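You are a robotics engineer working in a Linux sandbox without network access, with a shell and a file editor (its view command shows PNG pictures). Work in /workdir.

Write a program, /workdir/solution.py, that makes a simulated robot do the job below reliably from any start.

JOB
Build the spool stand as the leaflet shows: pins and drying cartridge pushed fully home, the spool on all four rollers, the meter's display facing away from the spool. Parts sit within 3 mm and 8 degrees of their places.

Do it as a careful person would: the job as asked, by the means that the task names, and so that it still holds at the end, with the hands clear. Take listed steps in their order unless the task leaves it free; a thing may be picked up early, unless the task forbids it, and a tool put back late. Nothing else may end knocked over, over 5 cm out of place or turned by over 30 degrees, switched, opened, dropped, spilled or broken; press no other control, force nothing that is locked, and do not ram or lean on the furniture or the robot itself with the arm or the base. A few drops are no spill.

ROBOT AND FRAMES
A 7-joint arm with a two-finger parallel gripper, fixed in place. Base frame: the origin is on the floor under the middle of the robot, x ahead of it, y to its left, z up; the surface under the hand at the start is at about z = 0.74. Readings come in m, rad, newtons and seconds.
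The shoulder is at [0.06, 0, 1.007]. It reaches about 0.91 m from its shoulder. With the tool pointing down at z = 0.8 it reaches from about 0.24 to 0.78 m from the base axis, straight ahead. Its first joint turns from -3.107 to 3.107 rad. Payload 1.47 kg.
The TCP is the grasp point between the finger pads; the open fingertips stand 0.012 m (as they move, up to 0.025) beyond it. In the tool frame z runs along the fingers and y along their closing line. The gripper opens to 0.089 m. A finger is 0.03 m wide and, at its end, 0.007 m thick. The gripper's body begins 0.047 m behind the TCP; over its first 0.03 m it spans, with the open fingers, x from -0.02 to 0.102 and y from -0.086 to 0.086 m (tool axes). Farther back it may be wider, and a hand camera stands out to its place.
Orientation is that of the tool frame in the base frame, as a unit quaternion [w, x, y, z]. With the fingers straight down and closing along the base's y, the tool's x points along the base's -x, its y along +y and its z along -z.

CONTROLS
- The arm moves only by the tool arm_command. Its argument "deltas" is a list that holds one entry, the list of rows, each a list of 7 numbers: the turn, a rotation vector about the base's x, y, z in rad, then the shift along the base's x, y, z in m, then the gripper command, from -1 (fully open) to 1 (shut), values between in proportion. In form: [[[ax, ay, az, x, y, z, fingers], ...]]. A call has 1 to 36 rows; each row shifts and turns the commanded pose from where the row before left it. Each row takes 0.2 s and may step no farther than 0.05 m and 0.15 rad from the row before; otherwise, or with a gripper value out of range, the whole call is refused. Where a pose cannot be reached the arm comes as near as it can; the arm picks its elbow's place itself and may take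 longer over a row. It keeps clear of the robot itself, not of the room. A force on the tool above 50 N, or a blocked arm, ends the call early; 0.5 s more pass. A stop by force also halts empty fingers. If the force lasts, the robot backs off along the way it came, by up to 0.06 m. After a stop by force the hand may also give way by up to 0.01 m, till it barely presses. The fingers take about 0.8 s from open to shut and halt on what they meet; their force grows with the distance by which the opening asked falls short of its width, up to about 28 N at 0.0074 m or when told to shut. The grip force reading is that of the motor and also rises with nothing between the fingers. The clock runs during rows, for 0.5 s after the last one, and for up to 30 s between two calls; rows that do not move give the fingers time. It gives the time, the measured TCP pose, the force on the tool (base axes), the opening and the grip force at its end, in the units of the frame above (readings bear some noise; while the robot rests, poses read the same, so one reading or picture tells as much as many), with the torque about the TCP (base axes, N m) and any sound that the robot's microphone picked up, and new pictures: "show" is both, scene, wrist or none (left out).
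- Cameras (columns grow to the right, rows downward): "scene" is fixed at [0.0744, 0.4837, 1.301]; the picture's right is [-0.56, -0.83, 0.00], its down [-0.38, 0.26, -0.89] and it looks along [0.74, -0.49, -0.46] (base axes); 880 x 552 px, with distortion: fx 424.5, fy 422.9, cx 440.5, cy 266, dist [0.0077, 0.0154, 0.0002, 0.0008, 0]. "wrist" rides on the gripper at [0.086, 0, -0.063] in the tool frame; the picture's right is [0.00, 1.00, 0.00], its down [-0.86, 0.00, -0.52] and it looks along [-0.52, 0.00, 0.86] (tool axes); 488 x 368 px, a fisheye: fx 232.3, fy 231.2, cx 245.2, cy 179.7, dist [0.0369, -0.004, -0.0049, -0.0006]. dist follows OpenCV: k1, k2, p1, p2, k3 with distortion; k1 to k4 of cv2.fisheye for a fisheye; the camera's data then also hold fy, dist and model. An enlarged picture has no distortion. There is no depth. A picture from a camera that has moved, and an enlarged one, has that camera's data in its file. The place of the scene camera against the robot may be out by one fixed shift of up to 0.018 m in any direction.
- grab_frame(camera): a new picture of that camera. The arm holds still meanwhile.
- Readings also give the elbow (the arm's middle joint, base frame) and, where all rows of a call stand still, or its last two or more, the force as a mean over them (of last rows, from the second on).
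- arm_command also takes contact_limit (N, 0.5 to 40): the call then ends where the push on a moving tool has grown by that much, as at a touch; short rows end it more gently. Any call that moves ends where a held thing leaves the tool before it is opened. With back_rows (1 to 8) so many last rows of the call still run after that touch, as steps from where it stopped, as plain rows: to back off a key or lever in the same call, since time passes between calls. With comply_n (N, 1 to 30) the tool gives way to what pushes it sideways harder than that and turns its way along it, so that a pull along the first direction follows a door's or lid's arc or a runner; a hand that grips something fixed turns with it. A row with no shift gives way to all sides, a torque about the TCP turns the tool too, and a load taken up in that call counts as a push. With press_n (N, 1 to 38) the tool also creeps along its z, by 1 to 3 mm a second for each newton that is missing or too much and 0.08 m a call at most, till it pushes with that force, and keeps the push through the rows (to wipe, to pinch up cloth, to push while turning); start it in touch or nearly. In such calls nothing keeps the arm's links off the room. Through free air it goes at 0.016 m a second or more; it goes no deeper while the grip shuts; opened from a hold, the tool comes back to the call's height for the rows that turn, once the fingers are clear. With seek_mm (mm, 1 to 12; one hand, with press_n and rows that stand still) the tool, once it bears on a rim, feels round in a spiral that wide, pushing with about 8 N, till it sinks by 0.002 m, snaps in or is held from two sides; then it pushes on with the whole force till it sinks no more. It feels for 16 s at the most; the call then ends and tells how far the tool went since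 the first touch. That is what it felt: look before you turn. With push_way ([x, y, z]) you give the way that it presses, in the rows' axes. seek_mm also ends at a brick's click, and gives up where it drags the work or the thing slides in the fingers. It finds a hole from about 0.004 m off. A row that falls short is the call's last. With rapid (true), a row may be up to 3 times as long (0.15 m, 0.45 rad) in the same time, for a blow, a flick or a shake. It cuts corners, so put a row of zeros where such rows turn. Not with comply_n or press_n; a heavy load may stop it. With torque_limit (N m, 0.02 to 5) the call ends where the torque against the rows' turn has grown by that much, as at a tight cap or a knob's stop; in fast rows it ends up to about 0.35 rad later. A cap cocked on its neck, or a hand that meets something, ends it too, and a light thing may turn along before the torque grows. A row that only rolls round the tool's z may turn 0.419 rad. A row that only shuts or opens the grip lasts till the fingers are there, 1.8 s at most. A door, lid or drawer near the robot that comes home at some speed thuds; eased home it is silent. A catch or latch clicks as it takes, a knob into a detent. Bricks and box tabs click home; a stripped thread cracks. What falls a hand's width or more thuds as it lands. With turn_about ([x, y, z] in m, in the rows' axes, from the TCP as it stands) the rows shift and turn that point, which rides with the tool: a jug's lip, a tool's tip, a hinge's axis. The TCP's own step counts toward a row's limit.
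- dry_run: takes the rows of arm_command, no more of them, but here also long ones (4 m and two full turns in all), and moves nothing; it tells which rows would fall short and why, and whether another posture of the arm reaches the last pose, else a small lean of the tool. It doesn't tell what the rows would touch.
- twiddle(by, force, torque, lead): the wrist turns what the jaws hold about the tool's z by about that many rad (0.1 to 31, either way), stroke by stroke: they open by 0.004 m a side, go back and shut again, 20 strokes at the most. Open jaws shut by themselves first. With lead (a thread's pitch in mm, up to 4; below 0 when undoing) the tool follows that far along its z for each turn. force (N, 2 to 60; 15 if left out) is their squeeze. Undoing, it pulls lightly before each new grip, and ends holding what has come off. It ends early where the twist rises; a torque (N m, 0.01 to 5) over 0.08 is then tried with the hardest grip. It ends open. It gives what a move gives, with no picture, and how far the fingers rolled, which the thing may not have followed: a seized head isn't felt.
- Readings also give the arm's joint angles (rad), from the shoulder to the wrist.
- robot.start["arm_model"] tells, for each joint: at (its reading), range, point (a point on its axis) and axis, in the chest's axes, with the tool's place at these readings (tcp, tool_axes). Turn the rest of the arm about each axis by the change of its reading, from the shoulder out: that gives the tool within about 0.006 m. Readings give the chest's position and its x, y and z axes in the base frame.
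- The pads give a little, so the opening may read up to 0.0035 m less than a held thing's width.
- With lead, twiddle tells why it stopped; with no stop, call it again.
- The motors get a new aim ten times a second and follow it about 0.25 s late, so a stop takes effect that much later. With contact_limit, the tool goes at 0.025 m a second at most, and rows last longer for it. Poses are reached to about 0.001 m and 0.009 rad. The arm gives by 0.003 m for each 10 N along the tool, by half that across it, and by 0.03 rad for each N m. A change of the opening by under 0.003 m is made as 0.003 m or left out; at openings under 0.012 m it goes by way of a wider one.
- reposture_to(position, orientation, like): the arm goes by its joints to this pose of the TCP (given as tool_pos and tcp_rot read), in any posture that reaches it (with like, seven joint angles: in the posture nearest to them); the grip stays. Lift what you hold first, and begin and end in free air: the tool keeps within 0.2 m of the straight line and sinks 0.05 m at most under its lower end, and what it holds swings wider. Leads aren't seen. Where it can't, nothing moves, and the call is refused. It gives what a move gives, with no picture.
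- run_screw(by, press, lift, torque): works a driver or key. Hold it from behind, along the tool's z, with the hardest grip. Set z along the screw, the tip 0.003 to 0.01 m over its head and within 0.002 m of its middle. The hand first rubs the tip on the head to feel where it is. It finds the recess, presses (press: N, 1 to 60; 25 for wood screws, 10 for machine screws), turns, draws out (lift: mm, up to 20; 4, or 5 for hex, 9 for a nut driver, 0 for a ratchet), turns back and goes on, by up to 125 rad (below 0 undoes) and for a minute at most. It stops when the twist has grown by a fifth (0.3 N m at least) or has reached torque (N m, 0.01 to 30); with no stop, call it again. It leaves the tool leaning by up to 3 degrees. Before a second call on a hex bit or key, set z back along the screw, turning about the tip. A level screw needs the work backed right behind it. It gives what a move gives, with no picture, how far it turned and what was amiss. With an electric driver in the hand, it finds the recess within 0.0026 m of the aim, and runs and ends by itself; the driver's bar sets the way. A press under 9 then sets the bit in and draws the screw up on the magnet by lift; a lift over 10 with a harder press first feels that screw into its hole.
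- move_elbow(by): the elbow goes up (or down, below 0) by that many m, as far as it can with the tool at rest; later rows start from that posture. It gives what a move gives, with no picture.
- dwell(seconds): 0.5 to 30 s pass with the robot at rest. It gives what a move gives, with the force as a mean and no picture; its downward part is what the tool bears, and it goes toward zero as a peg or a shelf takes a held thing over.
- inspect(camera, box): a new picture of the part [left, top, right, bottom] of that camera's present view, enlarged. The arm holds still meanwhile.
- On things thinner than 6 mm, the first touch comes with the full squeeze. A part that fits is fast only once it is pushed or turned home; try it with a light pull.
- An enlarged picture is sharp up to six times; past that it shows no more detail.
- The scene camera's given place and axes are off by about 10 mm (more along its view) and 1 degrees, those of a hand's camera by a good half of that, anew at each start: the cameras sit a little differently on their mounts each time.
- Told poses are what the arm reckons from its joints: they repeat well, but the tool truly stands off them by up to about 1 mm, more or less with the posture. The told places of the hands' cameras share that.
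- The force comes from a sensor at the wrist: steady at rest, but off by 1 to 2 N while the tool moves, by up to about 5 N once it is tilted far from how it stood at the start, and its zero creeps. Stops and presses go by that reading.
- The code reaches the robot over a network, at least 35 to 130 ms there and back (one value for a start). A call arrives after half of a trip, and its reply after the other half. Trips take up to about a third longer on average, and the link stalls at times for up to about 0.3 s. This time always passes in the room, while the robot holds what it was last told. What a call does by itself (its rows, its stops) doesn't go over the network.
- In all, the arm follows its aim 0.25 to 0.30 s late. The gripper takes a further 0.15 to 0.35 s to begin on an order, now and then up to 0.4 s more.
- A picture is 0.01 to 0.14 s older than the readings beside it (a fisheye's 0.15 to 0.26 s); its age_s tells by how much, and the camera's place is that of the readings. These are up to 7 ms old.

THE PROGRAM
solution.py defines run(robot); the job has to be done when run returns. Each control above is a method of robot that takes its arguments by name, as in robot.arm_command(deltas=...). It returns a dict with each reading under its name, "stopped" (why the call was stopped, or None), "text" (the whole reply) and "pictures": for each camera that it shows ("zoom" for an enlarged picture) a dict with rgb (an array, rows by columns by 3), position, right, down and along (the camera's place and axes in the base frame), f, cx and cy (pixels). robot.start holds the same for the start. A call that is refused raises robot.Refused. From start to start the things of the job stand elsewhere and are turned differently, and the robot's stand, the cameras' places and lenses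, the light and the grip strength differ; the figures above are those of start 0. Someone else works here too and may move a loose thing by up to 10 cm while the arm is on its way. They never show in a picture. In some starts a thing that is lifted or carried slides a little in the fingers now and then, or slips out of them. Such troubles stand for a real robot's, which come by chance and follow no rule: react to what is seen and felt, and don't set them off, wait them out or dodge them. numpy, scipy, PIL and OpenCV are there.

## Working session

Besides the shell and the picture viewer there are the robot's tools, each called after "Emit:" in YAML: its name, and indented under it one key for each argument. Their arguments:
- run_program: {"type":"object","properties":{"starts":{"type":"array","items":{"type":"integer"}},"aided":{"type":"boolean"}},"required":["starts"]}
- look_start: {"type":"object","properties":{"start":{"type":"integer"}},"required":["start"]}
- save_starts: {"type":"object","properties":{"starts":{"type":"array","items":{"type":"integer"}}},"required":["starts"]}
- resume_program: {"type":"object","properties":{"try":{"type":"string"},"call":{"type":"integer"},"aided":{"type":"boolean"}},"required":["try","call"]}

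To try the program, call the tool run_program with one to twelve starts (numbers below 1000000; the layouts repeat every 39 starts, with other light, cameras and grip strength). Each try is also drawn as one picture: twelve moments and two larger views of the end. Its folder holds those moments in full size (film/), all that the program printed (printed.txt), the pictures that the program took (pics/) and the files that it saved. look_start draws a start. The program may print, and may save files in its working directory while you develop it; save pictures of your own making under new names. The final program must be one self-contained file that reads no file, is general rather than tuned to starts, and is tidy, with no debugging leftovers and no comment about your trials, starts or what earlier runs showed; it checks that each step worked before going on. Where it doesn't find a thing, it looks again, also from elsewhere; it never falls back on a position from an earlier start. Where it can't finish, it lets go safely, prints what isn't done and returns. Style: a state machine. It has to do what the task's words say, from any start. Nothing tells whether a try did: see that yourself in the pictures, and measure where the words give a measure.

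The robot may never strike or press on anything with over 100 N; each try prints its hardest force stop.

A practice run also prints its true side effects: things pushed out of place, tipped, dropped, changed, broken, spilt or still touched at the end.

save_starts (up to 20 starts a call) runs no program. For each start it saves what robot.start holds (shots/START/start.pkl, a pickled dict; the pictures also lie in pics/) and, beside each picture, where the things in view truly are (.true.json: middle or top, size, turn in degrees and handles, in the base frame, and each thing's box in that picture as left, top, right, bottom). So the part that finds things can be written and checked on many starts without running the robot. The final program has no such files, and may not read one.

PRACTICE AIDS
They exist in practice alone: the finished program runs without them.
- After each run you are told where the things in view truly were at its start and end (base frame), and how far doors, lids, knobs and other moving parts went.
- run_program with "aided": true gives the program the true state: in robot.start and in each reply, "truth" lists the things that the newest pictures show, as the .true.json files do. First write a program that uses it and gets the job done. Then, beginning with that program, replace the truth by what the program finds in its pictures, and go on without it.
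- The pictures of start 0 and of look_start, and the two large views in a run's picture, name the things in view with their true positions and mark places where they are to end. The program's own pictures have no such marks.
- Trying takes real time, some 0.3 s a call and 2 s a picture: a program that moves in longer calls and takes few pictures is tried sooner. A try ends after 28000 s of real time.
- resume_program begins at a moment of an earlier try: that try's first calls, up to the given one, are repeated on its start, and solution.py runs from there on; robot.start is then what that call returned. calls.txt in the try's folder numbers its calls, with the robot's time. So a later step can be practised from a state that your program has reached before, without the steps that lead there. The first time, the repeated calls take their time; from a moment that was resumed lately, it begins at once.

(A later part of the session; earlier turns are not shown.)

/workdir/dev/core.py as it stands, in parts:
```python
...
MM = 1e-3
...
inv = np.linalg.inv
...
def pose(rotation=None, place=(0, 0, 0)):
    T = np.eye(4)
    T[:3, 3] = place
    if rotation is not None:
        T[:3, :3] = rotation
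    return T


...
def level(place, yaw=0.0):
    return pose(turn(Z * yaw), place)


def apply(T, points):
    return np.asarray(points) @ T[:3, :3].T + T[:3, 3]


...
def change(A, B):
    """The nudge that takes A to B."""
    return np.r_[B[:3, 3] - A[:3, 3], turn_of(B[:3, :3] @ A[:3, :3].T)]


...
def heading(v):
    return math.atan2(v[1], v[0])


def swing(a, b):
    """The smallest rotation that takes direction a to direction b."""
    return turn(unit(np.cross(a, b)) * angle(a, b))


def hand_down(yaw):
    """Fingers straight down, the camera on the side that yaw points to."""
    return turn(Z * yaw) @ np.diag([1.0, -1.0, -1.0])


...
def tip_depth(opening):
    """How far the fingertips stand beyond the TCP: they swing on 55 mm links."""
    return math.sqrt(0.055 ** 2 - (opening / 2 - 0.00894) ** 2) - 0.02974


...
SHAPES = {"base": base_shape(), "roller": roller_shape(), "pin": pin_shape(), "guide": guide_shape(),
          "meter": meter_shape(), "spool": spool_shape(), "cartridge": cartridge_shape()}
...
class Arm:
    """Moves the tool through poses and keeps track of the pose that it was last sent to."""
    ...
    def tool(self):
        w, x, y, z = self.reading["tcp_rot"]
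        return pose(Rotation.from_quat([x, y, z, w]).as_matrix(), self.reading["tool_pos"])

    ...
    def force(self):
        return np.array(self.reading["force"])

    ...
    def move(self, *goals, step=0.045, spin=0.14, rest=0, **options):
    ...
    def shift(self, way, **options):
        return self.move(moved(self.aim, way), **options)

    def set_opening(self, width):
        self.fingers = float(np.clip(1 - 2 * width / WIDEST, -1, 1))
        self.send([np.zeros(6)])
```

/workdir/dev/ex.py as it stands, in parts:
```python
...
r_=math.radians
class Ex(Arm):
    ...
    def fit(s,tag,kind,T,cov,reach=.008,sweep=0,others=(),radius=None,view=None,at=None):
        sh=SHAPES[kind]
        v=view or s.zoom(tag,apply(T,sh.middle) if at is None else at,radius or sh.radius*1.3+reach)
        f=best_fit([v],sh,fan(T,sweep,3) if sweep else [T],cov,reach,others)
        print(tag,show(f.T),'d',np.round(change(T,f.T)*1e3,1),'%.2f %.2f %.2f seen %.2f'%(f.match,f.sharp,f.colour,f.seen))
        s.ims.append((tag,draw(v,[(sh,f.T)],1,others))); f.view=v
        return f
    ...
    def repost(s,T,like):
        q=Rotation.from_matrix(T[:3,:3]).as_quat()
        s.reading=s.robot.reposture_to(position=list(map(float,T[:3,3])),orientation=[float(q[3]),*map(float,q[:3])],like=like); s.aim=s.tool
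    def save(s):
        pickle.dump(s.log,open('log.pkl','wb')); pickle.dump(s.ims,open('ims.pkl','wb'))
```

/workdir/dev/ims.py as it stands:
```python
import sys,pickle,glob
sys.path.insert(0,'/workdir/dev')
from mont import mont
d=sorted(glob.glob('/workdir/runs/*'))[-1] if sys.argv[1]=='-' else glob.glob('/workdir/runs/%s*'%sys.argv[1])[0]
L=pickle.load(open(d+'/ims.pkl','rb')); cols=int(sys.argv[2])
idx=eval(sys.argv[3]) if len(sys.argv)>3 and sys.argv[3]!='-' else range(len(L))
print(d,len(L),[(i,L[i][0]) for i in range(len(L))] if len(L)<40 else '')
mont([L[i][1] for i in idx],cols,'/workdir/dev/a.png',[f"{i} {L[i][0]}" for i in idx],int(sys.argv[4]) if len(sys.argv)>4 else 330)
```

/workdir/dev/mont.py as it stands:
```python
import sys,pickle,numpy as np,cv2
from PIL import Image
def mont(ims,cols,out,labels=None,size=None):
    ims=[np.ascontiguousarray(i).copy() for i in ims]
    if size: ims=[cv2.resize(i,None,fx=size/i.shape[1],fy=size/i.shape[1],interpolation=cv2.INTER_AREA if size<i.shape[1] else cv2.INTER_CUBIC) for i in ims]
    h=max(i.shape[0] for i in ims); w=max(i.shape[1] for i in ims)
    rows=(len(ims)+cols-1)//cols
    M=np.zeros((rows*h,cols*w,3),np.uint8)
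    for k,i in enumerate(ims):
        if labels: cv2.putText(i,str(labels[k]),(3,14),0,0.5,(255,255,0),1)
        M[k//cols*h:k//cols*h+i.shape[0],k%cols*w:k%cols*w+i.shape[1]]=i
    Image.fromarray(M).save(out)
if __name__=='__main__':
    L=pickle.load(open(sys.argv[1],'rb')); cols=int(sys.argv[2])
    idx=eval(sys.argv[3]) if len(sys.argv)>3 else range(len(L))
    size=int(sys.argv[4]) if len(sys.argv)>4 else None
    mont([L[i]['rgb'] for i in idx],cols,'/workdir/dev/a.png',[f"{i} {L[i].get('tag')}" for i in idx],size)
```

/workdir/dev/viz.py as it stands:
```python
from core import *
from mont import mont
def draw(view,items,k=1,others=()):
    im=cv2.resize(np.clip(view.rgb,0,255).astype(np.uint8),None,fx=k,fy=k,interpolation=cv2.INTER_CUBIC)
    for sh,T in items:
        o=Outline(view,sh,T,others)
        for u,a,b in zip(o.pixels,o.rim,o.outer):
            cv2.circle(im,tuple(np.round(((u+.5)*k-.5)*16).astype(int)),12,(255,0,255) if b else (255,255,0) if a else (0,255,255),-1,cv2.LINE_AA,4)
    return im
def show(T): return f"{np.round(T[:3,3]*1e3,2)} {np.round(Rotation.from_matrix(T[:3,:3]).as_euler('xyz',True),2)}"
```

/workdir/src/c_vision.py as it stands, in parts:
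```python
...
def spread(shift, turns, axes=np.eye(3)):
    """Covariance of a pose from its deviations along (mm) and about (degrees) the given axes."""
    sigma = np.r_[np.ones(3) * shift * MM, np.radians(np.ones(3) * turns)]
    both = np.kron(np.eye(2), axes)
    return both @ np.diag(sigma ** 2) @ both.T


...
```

Emit:
run_program:
  starts: [0]

```text
start 0: the program ran to its end; ended at 108 s after 85 calls; force stops 0; side effects: none; picture: runs/011_start0/film.png
truly, at the start (base frame, m): roller stand base middle [0.468, -0.073, 0.766], turned -93.0 degrees; orange roller middle [0.33, 0.058, 0.764], turned 1.0 degrees; yellow axle pin middle [0.329, 0.127, 0.764], turned 91.0 degrees; orange roller middle [0.386, 0.058, 0.764], turned 1.0 degrees; yellow axle pin middle [0.385, 0.127, 0.764], turned 91.0 degrees; orange roller middle [0.331, -0.196, 0.764], turned 2.0 degrees; yellow axle pin middle [0.333, -0.265, 0.764], turned 92.0 degrees; orange roller middle [0.387, -0.194, 0.764], turned 2.0 degrees; yellow axle pin middle [0.389, -0.263, 0.764], turned 92.0 degrees; small red spool middle [0.6, 0.188, 0.828], turned -91.0 degrees; white drying cartridge middle [0.505, -0.227, 0.776], turned 73.0 degrees; green filament guide middle [0.441, -0.385, 0.782], turned -79.0 degrees; damp meter middle [0.6, -0.402, 0.756], turned -148.0 degrees; roller holder middle [0.358, 0.098, 0.751], turned -89.0 degrees; cartridge rest middle [0.506, -0.223, 0.748], turned -107.0 degrees; spool chock middle [0.6, 0.188, 0.756], turned -88.0 degrees
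truly, at the end (base frame, m): roller stand base middle [0.468, -0.073, 0.766], turned -93.0 degrees; orange roller middle [0.33, 0.058, 0.764], turned 1.0 degrees; yellow axle pin middle [0.329, 0.127, 0.764], turned 91.0 degrees; orange roller middle [0.386, 0.058, 0.764], turned 1.0 degrees; yellow axle pin middle [0.385, 0.127, 0.764], turned 91.0 degrees; orange roller middle [0.531, -0.097, 0.783], turned 9.0 degrees; yellow axle pin middle [0.333, -0.265, 0.764], turned 90.0 degrees; orange roller middle [0.413, -0.067, 0.758], turned 152.0 degrees; yellow axle pin middle [0.389, -0.263, 0.764], turned 92.0 degrees; small red spool middle [0.6, 0.188, 0.828], turned -91.0 degrees; white drying cartridge middle [0.505, -0.227, 0.776], turned 73.0 degrees; green filament guide middle [0.441, -0.385, 0.782], turned -79.0 degrees; damp meter middle [0.6, -0.402, 0.756], turned -148.0 degrees; cartridge rest middle [0.506, -0.223, 0.748], turned -107.0 degrees; roller holder middle [0.36, -0.235, 0.751], turned -88.0 degrees; roller holder middle [0.358, 0.098, 0.751], turned -89.0 degrees
 0.3 -1.4 -0.3 -2.   0.  33.6] 1.57 0.86 0.86 seen 1.00
  t88.3 p [398.4 -27.7 901.7] e [  68.1  -84.3  121.1   14.1   17.5 1604.6] F [-0.2, 0.1, 0.0] M [-0.02, -0.03, 0.0] w 0.0451 0.1 
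  t90.3 p [398.4 -27.7 901.6] e [  68.1  -84.3  121.    14.1   17.5 1604.6] F [-0.3, 0.2, 0.1] M [-0.02, -0.05, 0.0] w 0.0 20.7 
  t91.4 p [398.4 -27.7 901.6] e [  68.1  -84.3  121.    14.1   17.5 1604.6] F [-0.3, 0.1, 0.1] M [0.0, -0.04, 0.0] w 0.0 20.7 
  t92.8 p [398.8 -27.8 941.8] e [  68.5  -84.4  121.2   14.1   17.5 1604.6] F [-0.5, 0.1, -0.1] M [0.0, -0.08, 0.0] w 0.0 20.3 
  t94.1 p [398.6 -28.  992.4] e [  68.3  -84.6  121.8   12.5   19.  1604.6] F [-0.2, 0.2, 0.0] M [-0.03, -0.03, 0.0] w 0.0 21.0 
held [331.95  55.45 855.21] [  0.41  -1.25 -89.91] d [  1.4  -0.6   0.9 -17.7  -7.3 -14.5] -0.02 0.14 0.00 seen 1.00
inhand [ 59.57  87.87 138.1 ] [-178.51    1.01  -87.17]
  t96.1 p [ 511.1 -195.2 1122.5] e [  68.4  -84.   121.1   14.7   17.  1615.2] F [-0.2, 0.5, -0.7] M [-0.06, -0.03, -0.01] w 0.0 20.5 
  t97.3 p [ 510.5 -195.8 1072.6] e [  67.8  -84.6  121.2   11.5   17.1 1613.2] F [-0.3, 0.5, 0.0] M [-0.07, -0.05, 0.0] w 0.0 20.8 
base [467.57 -74.13 739.88] [  0.07  -0.03 -93.14] d [-0.1 -0.6  0.1  1.2 -0.6 -0.3] 0.92 0.77 1.00 seen 0.29
held [ 450.01 -107.98  934.86] [  0.5   -0.27 -93.95] d [ 0.5 -0.2 -0.4 17.9 -1.6 -7.9] 0.00 0.21 0.00 seen 0.41
inhand [ 59.03  88.57 138.64] [-178.51   -0.06  -86.75]
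  t98.6 p [ 510.6 -195.8 1069.6] e [  68.7  -84.5  121.5   11.5   17.1 1613.2] F [-0.3, 0.3, -0.2] M [-0.03, -0.04, 0.0] w 0.0 20.8 
  t101.4 p [ 456.5 -130.   974.1] e [  83.3 -103.2  147.5   11.4   22.1 1958.6] F [-0.4, 0.7, -0.4] M [-0.09, -0.06, 0.0] w 0.0 20.3 
  t102.2 p [ 455.1 -130.2  973.9] e [  96.5 -122.   173.3   13.2   23.2 2299.6] F [-0.5, 0.0, 0.0] M [0.01, -0.08, 0.0] w 0.0 20.2 
  t104.0 p [ 452.5 -130.2  960.3] e [  93.9 -122.   187.7   12.6   20.7 2299.6] F [-0.5, 0.1, 0.0] M [-0.01, -0.07, 0.0] w 0.0 20.9 
to goal [-12.991   8.825  38.196]
  t105.4 p [ 452.5 -130.2  960.4] e [  93.9 -122.   187.8   12.6   20.7 2299.6] F [-0.5, 0.1, 0.0] M [0.0, -0.07, 0.0] w 0.0415 0.1 
  t106.5 p [ 452.8 -130.4  995.3] e [  94.2 -122.2  187.7   15.1   20.2 2299.6] F [-0.4, 0.2, -0.2] M [-0.02, -0.06, 0.0] w 0.0415 0.1 
placed [532.16 -56.32 782.22] [  0.08  -0.49 -93.17] d [-1.4  0.9 -1.2 -8.2  0.3 -0.6] 0.32 0.45 0.00 seen 1.00
  t107.7 p [ 452.9 -131.  1045.5] e [  94.3 -122.8  187.9   12.6   20.7 2299.6] F [-0.7, 0.1, 0.0] M [-0.01, -0.1, 0.0] w 0.0415 0.1
```

```bash
cd /workdir; head -70 runs/011_start0/printed.txt | cut -c1-190
```

```text
  t6.5 p [ 386.6 -195.3  870.5] e [-0.4 -0.3  0.5 -0.  -0.  -3.8] F [0.0, 0.0, 0.0] M [0.0, -0.01, 0.0] w 0.0888 0.1 
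  t7.9 p [ 386.5 -195.   870.4] e [-0.5 -0.   0.4 -1.4  1.4 -1. ] F [0.0, 0.1, -0.2] M [-0.02, 0.0, 0.0] w 0.0449 0.0 
  t9.2 p [ 386.6 -195.2  814.3] e [-0.4 -0.2  0.3 -1.4 -1.4 -1. ] F [0.0, 0.5, -0.1] M [-0.07, 0.0, 0.0] w 0.0449 0.0 
roller [ 386.78 -194.97  763.47] [ 0.01  0.02 91.92] d [-0.2  0.  -0.5 -0.4  0.2 -1.4] 1.51 0.92 0.85 seen 1.00
  t10.7 p [ 386.7 -195.3  780.8] e [-0.1 -0.3  0.4 -4.2 -1.5  0.4] F [0.0, 0.1, 0.3] M [-0.01, 0.0, 0.0] w 0.0449 0.1 
  t12.8 p [ 387.  -195.6  780.4] e [ 0.2 -0.6  0.  -1.4 -1.4  0.4] F [-0.2, 0.0, -0.3] M [0.0, -0.02, 0.0] w 0.0295 28.0 
  t13.8 p [ 387.  -195.6  780.4] e [ 0.2 -0.6  0.  -1.4 -1.4  0.4] F [-0.2, 0.1, -0.2] M [-0.02, -0.02, 0.0] w 0.0295 28.0 
  t15.2 p [ 386.8 -195.3  820.1] e [ 0.  -0.3 -0.3 -1.4 -1.4  0.4] F [0.0, 0.2, 0.0] M [-0.03, -0.01, -0.01] w 0.0295 27.6 
  t16.5 p [ 386.6 -195.3  871. ] e [-0.2 -0.3  0.6 -4.2 -1.5  0.4] F [0.1, 0.1, -0.4] M [-0.02, 0.01, -0.01] w 0.0295 28.0 
held [ 386.82 -194.93  853.99] [ 4.94  0.14 91.83] d [ 0.4 -0.2 -0.1 -2.1 86.  -1.8] 1.67 0.94 0.99 seen 0.90
inhand [-1.05 -0.05 16.89] [-174.95    0.04 -179.93]
  t18.0 p [452.2 -93.7 880.7] e [ 0.4  0.6  0.3 -5.7  0.2  1.1] F [-0.2, 0.4, 0.2] M [-0.04, -0.06, 0.0] w 0.0295 27.9 
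  t19.3 p [452.6 -94.6 830.6] e [ 0.8 -0.3  0.2 -2.8  0.1  1.1] F [0.0, 0.3, -0.4] M [-0.04, 0.0, -0.01] w 0.0295 27.7 
base [467.93 -73.9  740.14] [  0.05  -0.03 -93.12] d [-0.1 -0.3  0.1 -0.6 -0.9  0.3] 1.01 0.85 0.89 seen 0.32
held [452.22 -94.31 813.9 ] [ 5.18  0.33 86.91] d [-0.5 -0.7  0.2 -3.6  2.5  1. ] 1.51 0.88 1.00 seen 0.89
inhand [-0.96 -0.07 16.87] [-174.75   -0.14 -179.99]
  t20.6 p [452.4 -94.6 826.2] e [ 0.7 -0.1 -0.3 -2.8  0.1  1.1] F [-0.3, 0.3, -0.3] M [-0.04, -0.05, 0.0] w 0.0295 27.8 
  t21.7 p [451.6 -94.2 826.4] e [ 0.6  0.2 -0.4 -7.1 -1.2  2.1] F [-0.3, 0.3, -0.2] M [-0.04, -0.06, 0.0] w 0.0295 28.0 
  t22.7 p [450.9 -94.8 827.2] e [ -0.1  -0.2   0.3 -11.4  -2.5   3.2] F [-0.2, 0.0, -0.6] M [-0.01, -0.02, -0.01] w 0.0295 28.1 
  t23.9 p [450.8 -94.8 823.6] e [-0.2 -0.2 -0.1 -9.9 -1.1  3.2] F [-0.4, 0.1, 0.7] M [0.02, -0.02, 0.0] w 0.0295 27.9 stopped in row 3: the force on the tool changed by as much as was asked;
to goal [-0.882 -0.366 23.092]
  t25.4 p [450.8 -94.8 823.6] e [-0.2 -0.2 -0.1 -9.9 -1.1 -5.3] F [0.1, -0.2, 0.0] M [0.04, 0.01, 0.0] w 0.0415 0.1 
  t26.4 p [451.5 -95.4 859. ] e [ 0.5 -0.8  0.3 -1.5 -4.2 -5.3] F [0.0, 0.2, 0.1] M [-0.02, 0.0, 0.0] w 0.0415 0.0 
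placed [450.58 -95.68 786.06] [ -0.59   1.45 -92.15] d [-1.2 -2.1  2.4 26.4 10.1 17.1] 0.09 0.34 0.00 seen 0.84
  t27.7 p [451.1 -95.1 908.4] e [ 0.1 -0.5 -0.3 -1.5 -4.2 -5.3] F [-0.2, 0.4, 0.3] M [-0.06, -0.03, -0.01] w 0.0415 0.1 
  t29.3 p [ 331.1 -196.6  869.8] e [ 0.1  0.4 -0.2 -4.3  1.3 -1. ] F [-0.2, 0.2, -0.4] M [-0.02, -0.04, 0.0] w 0.0415 0.0 
  t30.7 p [ 331.3 -196.6  869.8] e [ 0.3  0.4 -0.2 -4.3  1.3 -1. ] F [-0.2, 0.0, -0.3] M [0.0, -0.04, 0.0] w 0.0449 0.3 
  t32.0 p [ 331.7 -196.9  813.6] e [ 0.7  0.1 -0.4 -4.3  1.3 -1. ] F [-0.3, 0.1, -0.1] M [-0.02, -0.04, 0.0] w 0.0449 0.1 
roller [ 330.78 -196.92  763.66] [ 0.01 -0.02 91.89] d [-0.2  0.1 -0.3  0.3  0.2 -2. ] 1.56 0.93 0.85 seen 1.00
  t33.7 p [ 331.5 -196.8  780.9] e [ 0.7  0.1  0.3 -4.3  1.3  1. ] F [-0.3, 0.0, -0.1] M [0.01, -0.04, 0.0] w 0.0449 0.1 
  t35.7 p [ 331.4 -196.8  781. ] e [ 0.6  0.1  0.4 -4.3  1.3 -1.8] F [-0.2, 0.1, -0.1] M [-0.01, -0.04, 0.0] w 0.0295 28.5 
  t36.8 p [ 331.4 -196.8  780.9] e [ 0.6  0.1  0.3 -4.3  1.3 -1.8] F [-0.2, 0.1, -0.1] M [-0.01, -0.04, 0.0] w 0.0295 28.1 
  t38.2 p [ 331.3 -197.7  820.7] e [ 0.5 -0.8  0.1 -4.3  1.3 -1.8] F [-0.1, 0.2, 0.0] M [-0.02, -0.01, 0.0] w 0.0295 27.8 
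  t39.5 p [ 331.5 -197.7  870. ] e [ 0.7 -0.8 -0.6 -4.3  1.3 -1.8] F [-0.4, 0.2, -0.1] M [-0.03, -0.06, 0.0] w 0.0295 27.2 
held [ 331.24 -197.96  852.64] [ 4.29  0.12 91.91] d [ 0.4 -0.1 -0.1 -4.8 74.5  0.3] 1.68 0.94 1.00 seen 0.90
inhand [-0.58 -0.03 17.37] [-175.81    0.11  179.92]
  t42.1 p [531.8 -99.4 881.8] e [ 0.2 -0.9  0.7 -4.2  1.5 -3.5] F [-0.2, 0.2, -0.1] M [-0.04, -0.02, 0.0] w 0.0295 27.4 
  t44.2 p [532.1 -98.3 831. ] e [ 0.5  0.2 -0.1 -4.2  1.5 -3.5] F [-0.2, 0.1, -0.1] M [-0.02, -0.03, 0.0] w 0.0295 28.0 
base [468.13 -73.9  740.04] [  0.02  -0.05 -93.1 ] d [ 0.2  0.  -0.1 -0.3  0.5  0.5] 0.91 0.88 0.99 seen 0.29
held [532.26 -98.62 813.6 ] [ 4.27  0.48 86.69] d [ 0.1 -0.8 -0.  -6.1  0.4 -1.3] 1.54 0.87 1.00 seen 0.90
inhand [-0.47 -0.06 17.34] [-175.85   -0.14 -179.94]
  t45.5 p [532.4 -98.6 826.7] e [ 0.6 -0.3 -0.2 -4.2  1.5 -3.5] F [-0.1, 0.1, -0.3] M [-0.01, -0.01, 0.0] w 0.0295 27.6 
  t46.6 p [532.3 -98.7 826.8] e [ 1.  -0.7 -0.3 -2.8  0.1 -7. ] F [-0.2, 0.3, -0.2] M [-0.04, -0.04, 0.0] w 0.0295 27.8 
  t47.7 p [531.4 -98.1 826.8] e [ 0.6 -0.5 -0.5 -1.5 -1.4 -0.6] F [0.2, 0.2, 0.0] M [-0.04, 0.02, 0.0] w 0.0295 27.4 
  t49.9 p [531.7 -98.  799.6] e [ 0.9 -0.4 -0.1 -1.5 -1.4 -0.6] F [-0.3, 0.1, 0.3] M [-0.02, -0.06, 0.0] w 0.0295 28.1 stopped in row 6: the force on the tool changed by as much as was asked
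to goal [-0.106  0.326 -1.32 ]
  t51.2 p [531.6 -98.  799.6] e [ 0.8 -0.4 -0.1 -1.5 -1.4 -0.6] F [-0.3, 0.1, 0.0] M [-0.01, -0.05, 0.0] w 0.0415 0.1 
  t52.2 p [531.6 -97.6 834.7] e [ 0.8  0.  -0.  -1.5 -4.2 -0.6] F [0.1, 0.3, -0.1] M [-0.04, 0.02, 0.0] w 0.0415 0.0 
placed [531.72 -98.16 782.06] [ -3.28   0.31 -92.73] d [-0.2 -0.3 -1.5  9.2 57.3  6.4] 1.61 0.96 0.98 seen 0.80
  t53.5 p [531.3 -97.9 884.6] e [ 0.5 -0.3 -0.1 -1.5 -1.4 -0.6] F [-0.3, 0.3, -0.1] M [-0.04, -0.04, -0.01] w 0.0415 0.1 
  t58.2 p [418.2  22.6 873.6] e [ 32.2 -35.4   3.6   1.5   4.3 699.4] F [0.0, 0.1, 0.1] M [0.0, 0.01, 0.0] w 0.0415 0.1 
  t59.7 p [418.   22.9 873.7] e [ 32.  -35.1   3.7   4.4   4.3 699.4] F [-0.1, 0.3, 0.2] M [-0.04, -0.03, 0.0] w 0.0449 0.0 
  t60.5 p [417.8  22.1 864.9] e [ 31.8 -35.9  50.9   4.4   4.3 699.4] F [-0.2, 0.1, 0.2] M [-0.02, -0.03, 0.0] w 0.0449 0.1 
roller [386.09  57.75 763.06] [  0.01  -0.14 -89.09] d [ 0.1 -0.3 -0.9 -2.4 -0.2 33.4] 1.37 0.97 0.83 seen 1.00
  t62.8 p [417.8  21.2 831.6] e [ 31.7 -36.5  51.6   7.2   4.4 708.1] F [-0.3, 0.2, -0.3] M [-0.03, -0.05, 0.0] w 0.0449 0.1 
  t64.8 p [417.8  21.3 831.6] e [ 31.7 -36.4  51.6   7.2   4.4 708.1] F [-0.3, 0.2, -0.2] M [-0.02, -0.05, 0.0] w 0.0 20.7 
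  t65.9 p [417.8  21.3 831.6] e [ 31.7 -36.4  51.6   7.2   4.4 708.1] F [-0.4, 0.2, -0.2] M [-0.02, -0.06, 0.0] w 0.0 20.9 
  t67.4 p [417.9  21.8 871. ] e [ 31.8 -35.9  51.   10.1   4.4 700.9] F [-0.4, 0.2, -0.2] M [-0.02, -0.05, -0.01] w 0.0 21.6 
  t68.6 p [417.6  21.8 921. ] e [ 31.5 -35.9  51.    8.6   3.  699.1] F [-0.1, 0.4, -0.1] M [-0.06, -0.02, 0.0] w 0.0 20.9 
held [386.27  59.55 853.58] [ -0.07  -3.26 -92.02] d [ -0.    0.9   1.1 -56.3   3.  -42.2] 0.03 0.18 0.16 seen 1.00
inhand [48.73  1.42 68.05] [-179.68    3.6  -136.91]
  t70.4 p [ 482.1 -137.   982.5] e [ 31.9 -35.8  50.9  10.2   4.1 706.5] F [-0.5, 0.7, -0.3] M [-0.1, -0.06, 0.01] w 0.0 21.0 
  t72.5 p [ 482.1 -137.   932.3] e [ 31.9 -35.8  50.7   7.3   1.2 707.4] F [-0.2, 0.3, 0.0] M [-0.04, -0.04, 0.0] w 0.0 21.0 
base [467.71 -73.52 739.77] [  0.04  -0.1  -93.12] d [-0.4  0.4 -0.3 -0.8 -0.2 -0.4] 1.53 0.85 1.00 seen 0.47
held [453.   -96.81 864.51] [  0.11  -3.76 -95.64] d [-0.4  0.2 -0.1 -8.6  0.3  0. ] 0.06 0.31 0.00 seen 0.29
inhand [49.57  1.77 68.49] [-179.67    4.11 -136.9 ]
  t73.8 p [ 481.3 -138.3  928.9] e [ 31.9 -36.7  51.2   7.3   1.2 707.4] F [-0.2, 0.4, 0.1] M [-0.06, -0.03, 0.01] w 0.0 20.9 
  t75.1 p [ 469.  -125.1  910. ] e [  51.5  -60.3   83.5   10.9    4.6 1152.8] F [-0.1, -0.1, -0.3] M [0.01, -0.01, 0.0] w 0.0 21.5 
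  t76.0 p [ 468.2 -125.   910. ] e [  70.4  -83.7  115.7   13.8    4.3 1598.3] F [-0.5, 0.0, -0.2] M [0.0, -0.07, 0.0] w 0.0 20.7 
  t77.8 p [ 465.5 -125.9  887.8] e [  67.7  -84.6  121.5   26.5    9.  1608.3] F [-0.1, 0.5, -0.1] M [-0.07, -0.02, 0.0] w 0.0 21.2 
```

```bash
cd /workdir; python3 dev/ims.py 011 5 "range(10)" 300
```

```text
/workdir/runs/011_start0 20 [(0, 'roller'), (1, 'held'), (2, 'base'), (3, 'held'), (4, 'placed'), (5, 'roller'), (6, 'held'), (7, 'base'), (8, 'held'), (9, 'placed'), (10, 'roller'), (11, 'held'), (12, 'base'), (13, 'held'), (14, 'placed'), (15, 'roller'), (16, 'held'), (17, 'base'), (18, 'held'), (19, 'placed')]
```

View /workdir/dev/a.png

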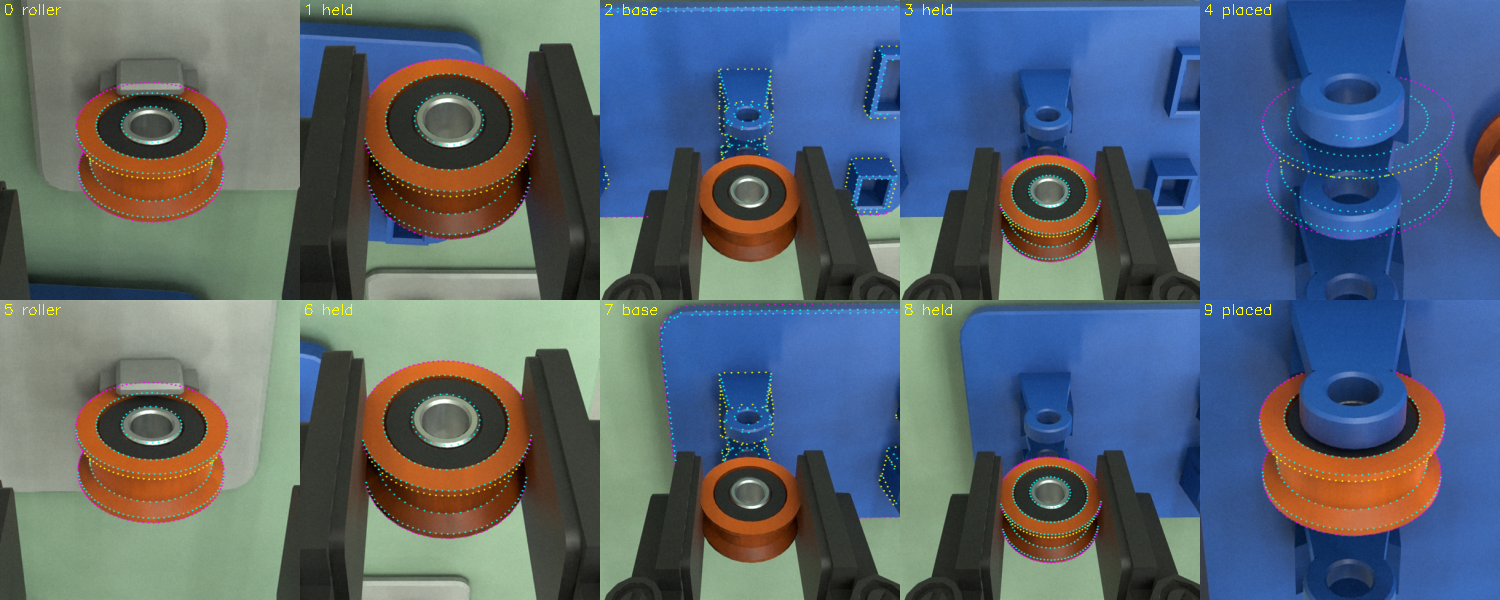

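```bash
cd /workdir; sed -n 36,46p runs/011_start0/calls.txt | cut -c1-160
cat > solution.py <<'E'
import sys; sys.path.insert(0,'/workdir/dev')
from ex import *
def run(robot):
    a=Arm(robot); e=Ex(robot)
    e.repost(pose(hand_down(-1.6),(0.45,-0.09,.95)),[0,0,0,2,0,1.2,0]); a.reading=e.reading; a.aim=a.tool
    G=pose(hand_down(-1.6),(0.45,-0.09,.90)); a.move(G,rest=1)
    def rep(): return np.round(change(G,a.tool)[:3]*1e3,1)
    for k in range(3): a.move(a.aim,rest=3); print('rest',rep())
    for d in (Y,X):
        out=[]
        for s in [1]*8+[-1]*12+[1]*4:
            a.shift(d*s*.00025); out.append((round(change(G,a.aim)[:3]@d*1e3,2),*rep()))
        print(np.array(out).T)
    out=[]
    for k in range(4):
        a.shift(-Z*.01,step=.002); out.append(rep())
    for k in range(4):
        a.shift(Z*.01,step=.002); out.append(rep())
    print(np.array(out).T)
    print(a.reading['text'])
    print(robot.dry_run(deltas=[[[0,0,3.0,0,0,0,-1],[0,0,0,.5,0,0,-1]]]))
E
```

```text
36 45.5 s arm_command
37 46.6 s arm_command
38 47.7 s arm_command
39 49.9 s arm_command
40 51.2 s arm_command
41 52.2 s arm_command
42 52.3 s inspect
43 53.5 s arm_command
44 58.2 s arm_command
45 59.7 s arm_command
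46 60.5 s arm_command
```

Emit:
run_program:
  starts: [0]

```text
start 0: the program ran to its end; ended at 67 s after 62 calls; force stops 0; side effects: none; picture: runs/012_start0/film.png
truly, at the start (base frame, m): roller stand base middle [0.468, -0.073, 0.766], turned -93.0 degrees; orange roller middle [0.33, 0.058, 0.764], turned 1.0 degrees; yellow axle pin middle [0.329, 0.127, 0.764], turned 91.0 degrees; orange roller middle [0.386, 0.058, 0.764], turned 1.0 degrees; yellow axle pin middle [0.385, 0.127, 0.764], turned 91.0 degrees; orange roller middle [0.331, -0.196, 0.764], turned 2.0 degrees; yellow axle pin middle [0.333, -0.265, 0.764], turned 92.0 degrees; orange roller middle [0.387, -0.194, 0.764], turned 2.0 degrees; yellow axle pin middle [0.389, -0.263, 0.764], turned 92.0 degrees; small red spool middle [0.6, 0.188, 0.828], turned -91.0 degrees; white drying cartridge middle [0.505, -0.227, 0.776], turned 73.0 degrees; green filament guide middle [0.441, -0.385, 0.782], turned -79.0 degrees; damp meter middle [0.6, -0.402, 0.756], turned -148.0 degrees; roller holder middle [0.358, 0.098, 0.751], turned -89.0 degrees; cartridge rest middle [0.506, -0.223, 0.748], turned -107.0 degrees; spool chock middle [0.6, 0.188, 0.756], turned -88.0 degrees
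truly, at the end (base frame, m): roller stand base middle [0.468, -0.073, 0.766], turned -93.0 degrees; orange roller middle [0.33, 0.058, 0.764], turned 1.0 degrees; yellow axle pin middle [0.329, 0.127, 0.764], turned 91.0 degrees; orange roller middle [0.386, 0.058, 0.764], turned 1.0 degrees; yellow axle pin middle [0.385, 0.127, 0.764], turned 91.0 degrees; orange roller middle [0.331, -0.196, 0.764], turned 2.0 degrees; yellow axle pin middle [0.333, -0.265, 0.764], turned 92.0 degrees; orange roller middle [0.387, -0.194, 0.764], turned 2.0 degrees; yellow axle pin middle [0.389, -0.263, 0.764], turned 92.0 degrees; small red spool middle [0.6, 0.188, 0.828], turned -91.0 degrees; white drying cartridge middle [0.505, -0.227, 0.776], turned 73.0 degrees; green filament guide middle [0.441, -0.385, 0.782], turned -79.0 degrees; cartridge rest middle [0.506, -0.223, 0.748], turned -107.0 degrees; roller holder middle [0.36, -0.235, 0.751], turned -88.0 degrees; roller holder middle [0.358, 0.098, 0.751], turned -89.0 degrees; guide holder middle [0.412, -0.391, 0.746], turned -79.0 degrees
rest [0.4 0.5 1.1]
rest [0.4 0.5 1.1]
rest [0.3 0.5 1.1]
[[ 0.25  0.5   0.75  1.    1.25  1.5   1.75  2.    1.75  1.5   1.25  1.    0.75  0.5   0.25  0.   -0.25 -0.5  -0.75 -1.   -0.75 -0.5  -0.25  0.  ]
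 [ 0.4   0.3   0.3  -0.3   0.2   0.2   0.2   0.2   0.2   0.2   0.2   0.2   0.2   0.4   0.3   0.3   0.3  -0.3  -0.2  -0.2  -0.2  -0.2  -0.2  -0.2 ]
 [ 0.5   0.5   0.5   0.9   1.6   1.6   1.6   1.6   1.6   1.6   1.6   1.6   1.6   0.2   0.3   0.3   0.3  -0.5  -0.4  -0.4  -0.4  -0.4  -0.4  -0.4 ]
 [ 1.1   1.1   1.1  -0.2  -0.1  -0.1  -0.1  -0.1  -0.1  -0.1  -0.1  -0.1  -0.1  -0.1  -0.1  -0.1  -0.1  -0.1  -0.1  -0.1  -0.1  -0.1  -0.1  -0.1 ]]
[[ 0.25  0.5   0.75  1.    1.25  1.5   1.75  2.    1.75  1.5   1.25  1.    0.75  0.5   0.25 -0.   -0.25 -0.5  -0.75 -1.   -0.75 -0.5  -0.25 -0.  ]
 [ 0.2   0.2   0.2   0.2   1.3   1.2   1.2   1.2   1.2   1.2   1.2   1.2   1.2   0.5   0.5   0.5   0.5   0.5  -0.9  -0.9  -0.9  -0.9  -0.1  -0.1 ]
 [ 0.3   0.2   0.2   0.2  -0.3  -0.4  -0.3  -0.4  -0.3  -0.3  -0.4  -0.3  -0.3   0.2   0.2   0.2   0.2   0.2   0.1   0.2   0.2   0.1  -0.6  -0.6 ]
 [-0.2  -0.2  -0.2  -0.2   0.    0.    0.    0.    0.    0.    0.    0.    0.    0.1   0.1   0.1   0.1   0.1  -0.1  -0.1  -0.1  -0.1   0.1   0.1 ]]
[[  0.2   0.4  -0.2   0.2   0.    0.3  -0.2   0. ]
 [ -0.3  -0.4  -0.2  -0.4   0.2  -0.1   0.1  -0.2]
 [ -9.4 -19.7 -29.9 -40.3 -30.  -19.3  -9.7   0.6]]
time: 66.9
tool_pos: [0.45, -0.0902, 0.9006]
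tcp_rot: [0.0, -0.697, 0.717, 0.0]
force: [-0.2, 0.1, -0.1]
moment: [-0.01, -0.02, 0.0]
opening: 0.0888
grip_force: 0.1
joint angles: [-1.171, -0.236, 0.92, 2.393, 0.237, 0.908, 1.187]
elbow: [0.084, 0.0511, 1.2989]
joints allow a turn about the tool's z of: [2.443, -4.363]
chest position: [-0.0, 0.0, 1.007]
chest axes: [[1.0, 0.0, 0.0], [0.0, 1.0, 0.0], [0.0, 0.0, 1.0]]
{'stopped': None, 'text': 'would fall short: row 2 (row 2: the arm is stretched; short by 0.186 m and 0.0 rad; no clear posture reaches the last pose from here)', 'would fall short': 'row 2 (row 2: the arm is stretched; short by 0.186 m and 0.0 rad; no clear posture reaches the last pose from here)', 'pictures': {}}
```

```bash
cd /workdir
cat > solution.py <<'E'
import sys; sys.path.insert(0,'/workdir/dev')
from ex import *
def run(robot):
    a=Ex(robot)
    try: go(a)
    finally: a.save()
def go(a):
    B=level((0.468,-0.0739,0.74),r_(-93.12))
    a.set_opening(.04)
    x,y=.333,-.266; sx,fy=1,65
    T=level((x,y,.764),r_(92)); yaw=r_(92)
    a.repost(pose(hand_down(yaw),(x,y,.93)),[-.8,0,0,2,0,1.2,-2.3]); print(a.reading['joint angles'])
    a.move(pose(hand_down(yaw),(x,y-.02,.764+.05)),rest=1)
    T=a.fit('pin','pin',T,spread([5,5,.5],[.2,.2,4]),sweep=3).T
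    G=pose(hand_down(heading(T[:3,0])),apply(T,[-.006-.0015-.016,0,0])+Z*(tip_depth(.016)-.007))
    a.move(G,step=.02,rest=1)
    a.set_opening(0)
    inhand=inv(a.tool)@T
    a.shift(Z*.04,step=.015); a.shift(Z*.07,rest=1)
    f=a.fit('held','pin',a.tool@inhand,spread([2,2,2],[2,2,2]),.004)
    inhand=inv(f.view.tool)@f.T; print('inhand',show(inhand))
    def tool_for(out,up):
        goal=B@level(np.array([sx*(33+19+out),fy,43.5+up])*MM,math.pi if sx>0 else 0)
        Rr=hand_down(heading(goal[:3,0])); Rr=swing(Rr@inhand[:3,0],goal[:3,0])@Rr
        return pose(Rr,goal[:3,3]-Rr@inhand[:3,3])
    a.move(tool_for(5,80)); a.move(tool_for(5,0),rest=1)
    rol=(SHAPES['roller'],B@pose(None,np.array([sx*20.5,fy,42.5])*MM))
    f=a.fit('base','base',B,spread([3,3,.5],[.1,.1,1]),.004,others=[(SHAPES['pin'],a.tool@inhand),rol],radius=.045,at=apply(B,np.array([sx*25,fy,35])*MM)); B=f.T
    f=a.fit('held','pin',a.tool@inhand,spread([1,1,1],[1,1,1]),.002,view=f.view,others=[(SHAPES['base'],B),rol])
    inhand=inv(f.view.tool)@f.T; print('inhand',show(inhand))
    a.move(tool_for(2,0),rest=1)
    way=-sx*B[:3,0]
    for k in range(16):
        a.shift(way*.002,rest=2)
        print('tip in base',apply(inv(B)@a.tool@inhand,[.019,0,0])*1e3)
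        if k%3==2:
            f=a.fit('base','base',B,spread([3,3,.5],[.1,.1,1]),.004,others=[(SHAPES['pin'],a.tool@inhand),rol],radius=.045,at=apply(B,np.array([sx*25,fy,35])*MM)); B=f.T
        if abs(a.force@way)>25: break
    print(a.heard[-700:])
    a.set_opening(.03); a.shift(Z*.03,rest=1)
    a.fit('base','base',B,spread([3,3,.5],[.1,.1,1]),.004,others=[rol],radius=.045,at=apply(B,np.array([sx*25,fy,35])*MM))
E
```

```text
(no output)
```

Emit:
resume_program:
  try: "011_start0"
  call: 43

```text
start 0: the program ran to its end; ended at 96 s after 37 calls; force stops 0; side effects: none; picture: runs/013_start0/film.png
truly, at the start (base frame, m): roller stand base middle [0.468, -0.073, 0.766], turned -93.0 degrees; orange roller middle [0.33, 0.058, 0.764], turned 1.0 degrees; yellow axle pin middle [0.329, 0.127, 0.764], turned 91.0 degrees; orange roller middle [0.386, 0.058, 0.764], turned 1.0 degrees; yellow axle pin middle [0.385, 0.127, 0.764], turned 91.0 degrees; orange roller middle [0.331, -0.196, 0.764], turned 2.0 degrees; yellow axle pin middle [0.333, -0.265, 0.764], turned 92.0 degrees; orange roller middle [0.387, -0.194, 0.764], turned 2.0 degrees; yellow axle pin middle [0.389, -0.263, 0.764], turned 92.0 degrees; small red spool middle [0.6, 0.188, 0.828], turned -91.0 degrees; white drying cartridge middle [0.505, -0.227, 0.776], turned 73.0 degrees; green filament guide middle [0.441, -0.385, 0.782], turned -79.0 degrees; damp meter middle [0.6, -0.402, 0.756], turned -148.0 degrees; roller holder middle [0.358, 0.098, 0.751], turned -89.0 degrees; cartridge rest middle [0.506, -0.223, 0.748], turned -107.0 degrees; spool chock middle [0.6, 0.188, 0.756], turned -88.0 degrees
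truly, at the end (base frame, m): roller stand base middle [0.467, -0.069, 0.766], turned -92.0 degrees; orange roller middle [0.33, 0.058, 0.764], turned 1.0 degrees; yellow axle pin middle [0.329, 0.127, 0.764], turned 91.0 degrees; orange roller middle [0.386, 0.058, 0.764], turned 1.0 degrees; yellow axle pin middle [0.385, 0.127, 0.764], turned 91.0 degrees; orange roller middle [0.532, -0.091, 0.783], turned 157.0 degrees; yellow axle pin middle [0.531, -0.099, 0.784], turned -1.0 degrees; orange roller middle [0.412, -0.065, 0.758], turned 153.0 degrees; yellow axle pin middle [0.389, -0.263, 0.764], turned 171.0 degrees; small red spool middle [0.6, 0.188, 0.828], turned -91.0 degrees; white drying cartridge middle [0.505, -0.227, 0.776], turned 73.0 degrees; green filament guide middle [0.441, -0.385, 0.782], turned -79.0 degrees; damp meter middle [0.6, -0.402, 0.756], turned -148.0 degrees; cartridge rest middle [0.506, -0.223, 0.748], turned -107.0 degrees; roller holder middle [0.36, -0.235, 0.751], turned -88.0 degrees; roller holder middle [0.358, 0.098, 0.751], turned -89.0 degrees
e [467.77 -72.58 740.22] [  0.01  -0.11 -92.73] d [-0.1  0.9  0.2  0.   0.   6.2] 0.75 0.85 1.00 seen 0.22
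  t85.0 p [ 529.6 -135.6  800.7] e [-0.4 -0.5 -0.2  5.  -1.  -1.6] F [-0.3, 0.2, -0.1] M [-0.04, -0.04, -0.01] w 0.0156 27.9 
tip in base [16.877 65.043 43.267]
  t86.3 p [ 530.  -133.2  800.5] e [-0.1 -0.  -0.4  5.  -1.  -1.6] F [-0.2, 0.2, -0.3] M [-0.03, -0.03, 0.0] w 0.0156 28.3 
tip in base [14.46  65.328 43.072]
  t87.6 p [ 530.  -131.2  800.7] e [-0.2 -0.  -0.2  5.  -1.  -1.6] F [0.0, 0.1, -0.5] M [-0.03, 0.0, -0.01] w 0.0156 27.5 
tip in base [12.463 65.232 43.276]
base [467.79 -72.36 740.11] [  0.02  -0.06 -92.75] d [ 0.   0.2 -0.1  0.8 -0.2 -0.3] 0.70 0.86 1.00 seen 0.22
  t89.0 p [ 530.  -129.3  800.8] e [-0.3 -0.1 -0.1  5.  -1.  -1.6] F [-0.4, 0.2, -0.4] M [-0.03, -0.05, 0.0] w 0.0156 27.1 
tip in base [10.731 65.136 43.487]
  t90.3 p [ 530.  -127.6  800.7] e [-0.5 -0.4 -0.2  7.8 -1.1 -1.6] F [-0.4, 0.2, -0.3] M [-0.04, -0.06, 0.0] w 0.0156 27.7 
tip in base [ 8.985 65.053 43.511]
  t91.5 p [ 530.1 -125.9  800.7] e [-0.5 -0.7 -0.2  6.4  0.4 -1.6] F [-0.8, -1.6, -0.1] M [-0.04, -0.05, 0.0] w 0.0156 27.7 
tip in base [ 7.307 65.048 43.45 ]
base [468.17 -72.03 740.22] [ -0.02  -0.08 -92.56] d [ 0.4  0.3  0.1 -0.3  0.7  3.2] 0.71 0.88 1.00 seen 0.22
  t93.0 p [ 530.6 -123.6  800.7] e [-0.1 -0.4 -0.2  6.4  0.4 -1.6] F [0.9, -1.2, -0.5] M [-0.01, -0.1, -0.03] w 0.0156 27.5 
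tip in base [ 5.558 65.032 43.376]
s: [-0.248, 0.312, -0.021, 2.164, 0.049, 0.67, -1.826]
elbow: [0.1951, -0.0351, 1.27]
joints allow a turn about the tool's z of: [5.585, -1.92]
chest position: [-0.0, 0.0, 1.007]
chest axes: [[1.0, 0.0, 0.0], [0.0, 1.0, 0.0], [0.0, 0.0, 1.0]]time: 93.0
tool_pos: [0.5306, -0.1236, 0.8007]
tcp_rot: [-0.009, 0.725, 0.689, 0.009]
force: [0.9, -1.2, -0.5]
mean force: [0.49, -1.39, -0.5]
moment: [-0.01, -0.1, -0.03]
opening: 0.0156
grip_force: 27.5
joint angles: [-0.244, 0.311, -0.019, 2.168, 0.049, 0.668, -1.82]
elbow: [0.1951, -0.0351, 1.27]
joints allow a turn about the tool's z of: [5.585, -1.92]
chest position: [-0.0, 0.0, 1.007]
chest axes: [[1.0, 0.0, 0.0], [0.0, 1.0, 0.0], [0.0, 0.0, 1.0]]
  t94.4 p [ 529.8 -122.7  800.8] e [-0.9  0.5 -0.1  6.4  0.4 -1.6] F [-0.5, 0.1, -0.2] M [-0.01, -0.08, 0.0] w 0.0304 0.0 
  t95.5 p [ 529.7 -123.3  831.1] e [-1.  -0.1  0.2  6.3 -2.4 -1.6] F [-0.5, 0.0, 0.1] M [0.01, -0.08, -0.01] w 0.0304 0.0 
base [467.42 -70.35 740.01] [  0.01  -0.13 -91.73] d [-0.7  1.7 -0.2 -0.9 -0.5 14.4] 0.61 0.91 1.00 seen 0.21
```

```bash
cd /workdir; head -42 runs/013_start0/printed.txt | cut -c1-170; python3 dev/ims.py 013 5 - 300
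```

```text
  t54.4 p [531.5 -98.  884.5] e [ 0.3 -0.1  0.   0.   0.   0. ] F [-0.2, 0.3, -0.1] M [-0.04, -0.03, -0.01] w 0.0415 0.1 
[-0.529, -0.26, -0.232, 2.416, -0.072, 0.979, -2.32]
  t60.9 p [ 332.5 -285.8  813.3] e [-0.5  0.2 -0.7  1.4  1.4 -1. ] F [-0.2, 0.2, -0.1] M [-0.03, -0.04, 0.0] w 0.0415 0.1 
pin [ 333.23 -265.57  763.43] [ 0.02  0.06 91.87] d [ 0.2  0.4 -0.6 -1.1  0.3 -2.3] 1.72 0.97 0.98 seen 1.00
  t62.4 p [ 333.5 -289.1  781.9] e [-0.5 -0.   0.2  1.4  1.4  1.3] F [-0.4, 0.5, 0.0] M [-0.06, -0.06, 0.0] w 0.0415 0.1 
  t64.7 p [ 333.5 -289.   782. ] e [-0.5  0.1  0.3  1.4  1.4  1.3] F [-0.2, 0.6, -0.1] M [-0.09, -0.04, 0.0] w 0.0161 28.3 
  t65.9 p [ 333.3 -288.7  821.7] e [-0.7  0.4 -0.   1.4  1.4  1.3] F [-0.1, 0.0, -0.2] M [0.0, -0.01, -0.01] w 0.0161 27.8 
  t67.2 p [ 333.9 -288.8  891.4] e [-0.1  0.3 -0.3  1.4  1.4  1.3] F [-0.3, 0.2, -0.3] M [-0.03, -0.05, 0.0] w 0.0161 28.0 
held [ 332.93 -265.6   873.16] [-0.35  0.25 91.81] d [-0.7 -0.2  0.3 -3.  -6.4 -1. ] 1.55 0.98 0.87 seen 0.90
inhand [23.75  0.04 18.47] [179.64  -0.27   0.22]
  t69.2 p [ 528.1 -158.1  881.4] e [-0.5  0.1 -0.5  2.4  4.3 -0.3] F [-0.2, 0.0, 0.0] M [-0.01, -0.03, 0.01] w 0.0156 27.6 
  t70.4 p [ 528.2 -158.3  801.5] e [-0.4 -0.1 -0.4 -0.5  1.6 -0.3] F [-0.1, 0.4, -0.4] M [-0.05, -0.02, 0.0] w 0.0156 27.9 
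base [468.16 -73.56 740.05] [ -0.02  -0.06 -93.17] d [ 0.2  0.3  0.  -1.   0.4 -0.9] 0.77 0.90 1.00 seen 0.25
held [ 529.42 -134.72  783.71] [-0.28  0.85 86.74] d [ -0.   -0.2   0.6 -14.3   0.7  -2.2] 1.14 0.92 0.87 seen 0.87
inhand [23.79  0.   17.82] [179.63  -1.15   0.35]
  t71.8 p [ 529.  -155.3  800.5] e [ 0.1 -0.2 -0.4  6.4  0.4 -1.6] F [-0.1, 0.3, -0.2] M [-0.04, -0.01, 0.0] w 0.0156 28.0 
  t73.1 p [ 528.  -153.1  800.9] e [-1.   0.  -0.   5.  -1.  -1.6] F [-0.3, 0.2, -0.4] M [-0.03, -0.05, -0.01] w 0.0156 28.1 
tip in base [32.947 64.07  43.67 ]
  t74.3 p [ 528.5 -150.6  800.8] e [-0.6  0.5 -0.1  6.4  0.4 -1.6] F [-0.4, 0.3, -0.3] M [-0.04, -0.06, -0.01] w 0.0156 27.8 
tip in base [30.4   64.405 43.633]
  t75.6 p [ 528.6 -148.6  800.7] e [-0.6  0.5 -0.2  5.  -1.  -1.6] F [-0.2, 0.2, -0.8] M [-0.02, -0.03, -0.01] w 0.0156 28.0 
tip in base [28.421 64.42  43.475]
base [467.75 -73.35 739.97] [ -0.    -0.08 -93.16] d [-0.4  0.2 -0.1 -0.4 -0.3  0.3] 0.80 0.89 1.00 seen 0.24
  t77.1 p [ 528.8 -146.7  800.8] e [-0.5  0.4 -0.1  6.4  0.4 -1.6] F [-0.3, 0.2, -0.1] M [-0.02, -0.06, 0.0] w 0.0156 28.0 
tip in base [26.71  64.915 43.684]
  t78.3 p [ 528.7 -145.5  800.6] e [-0.8 -0.4 -0.3  5.  -1.  -3.1] F [0.5, -0.1, -0.3] M [-0.03, -0.05, -0.03] w 0.0156 27.8 
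tip in base [25.54  64.837 43.427]
  t79.6 p [ 529.3 -143.1  800.4] e [-0.3  0.  -0.5  5.  -1.  -1.6] F [-0.3, -0.1, -0.3] M [-0.02, -0.05, 0.0] w 0.0156 27.4 
tip in base [23.111 65.241 43.23 ]
base [467.88 -73.43 740.04] [  0.01  -0.11 -93.08] d [ 0.1 -0.1  0.1 -0.5 -0.2  1.3] 0.81 0.88 1.00 seen 0.24
  t81.1 p [ 529.3 -140.8  800.8] e [-0.4  0.3 -0.1  5.  -1.  -1.6] F [-0.3, 0.2, -0.1] M [-0.03, -0.04, 0.0] w 0.0156 28.1 
tip in base [20.839 64.97  43.543]
  t82.3 p [ 529.6 -139.2  800.8] e [-0.2 -0.1 -0.1  5.  -1.  -1.6] F [-0.5, 0.1, -0.7] M [-0.04, -0.05, 0.01] w 0.0156 27.7 
tip in base [19.225 65.184 43.546]
  t83.6 p [ 529.5 -137.7  800.9] e [-0.4 -0.6 -0.   5.  -1.  -1.6] F [-0.3, 0.1, -0.4] M [-0.03, -0.06, 0.0] w 0.0156 27.7 
tip in base [17.733 65.003 43.649]
base [467.77 -72.58 740.22] [  0.01  -0.11 -92.73] d [-0.1  0.9  0.2  0.   0.   6.2] 0.75 0.85 1.00 seen 0.22
  t85.0 p [ 529.6 -135.6  800.7] e [-0.4 -0.5 -0.2  5.  -1.  -1.6] F [-0.3, 0.2, -0.1] M [-0.04, -0.04, -0.01] w 0.0156 27.9 
tip in base [16.877 65.043 43.267]
  t86.3 p [ 530.  -133.2  800.5] e [-0.1 -0.  -0.4  5.  -1.  -1.6] F [-0.2, 0.2, -0.3] M [-0.03, -0.03, 0.0] w 0.0156 28.3 
tip in base [14.46  65.328 43.072]
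  t87.6 p [ 530.  -131.2  800.7] e [-0.2 -0.  -0.2  5.  -1.  -1.6] F [0.0, 0.1, -0.5] M [-0.03, 0.0, -0.01] w 0.0156 27.5 
/workdir/runs/013_start0 10 [(0, 'pin'), (1, 'held'), (2, 'base'), (3, 'held'), (4, 'base'), (5, 'base'), (6, 'base'), (7, 'base'), (8, 'base'), (9, 'base')]
```

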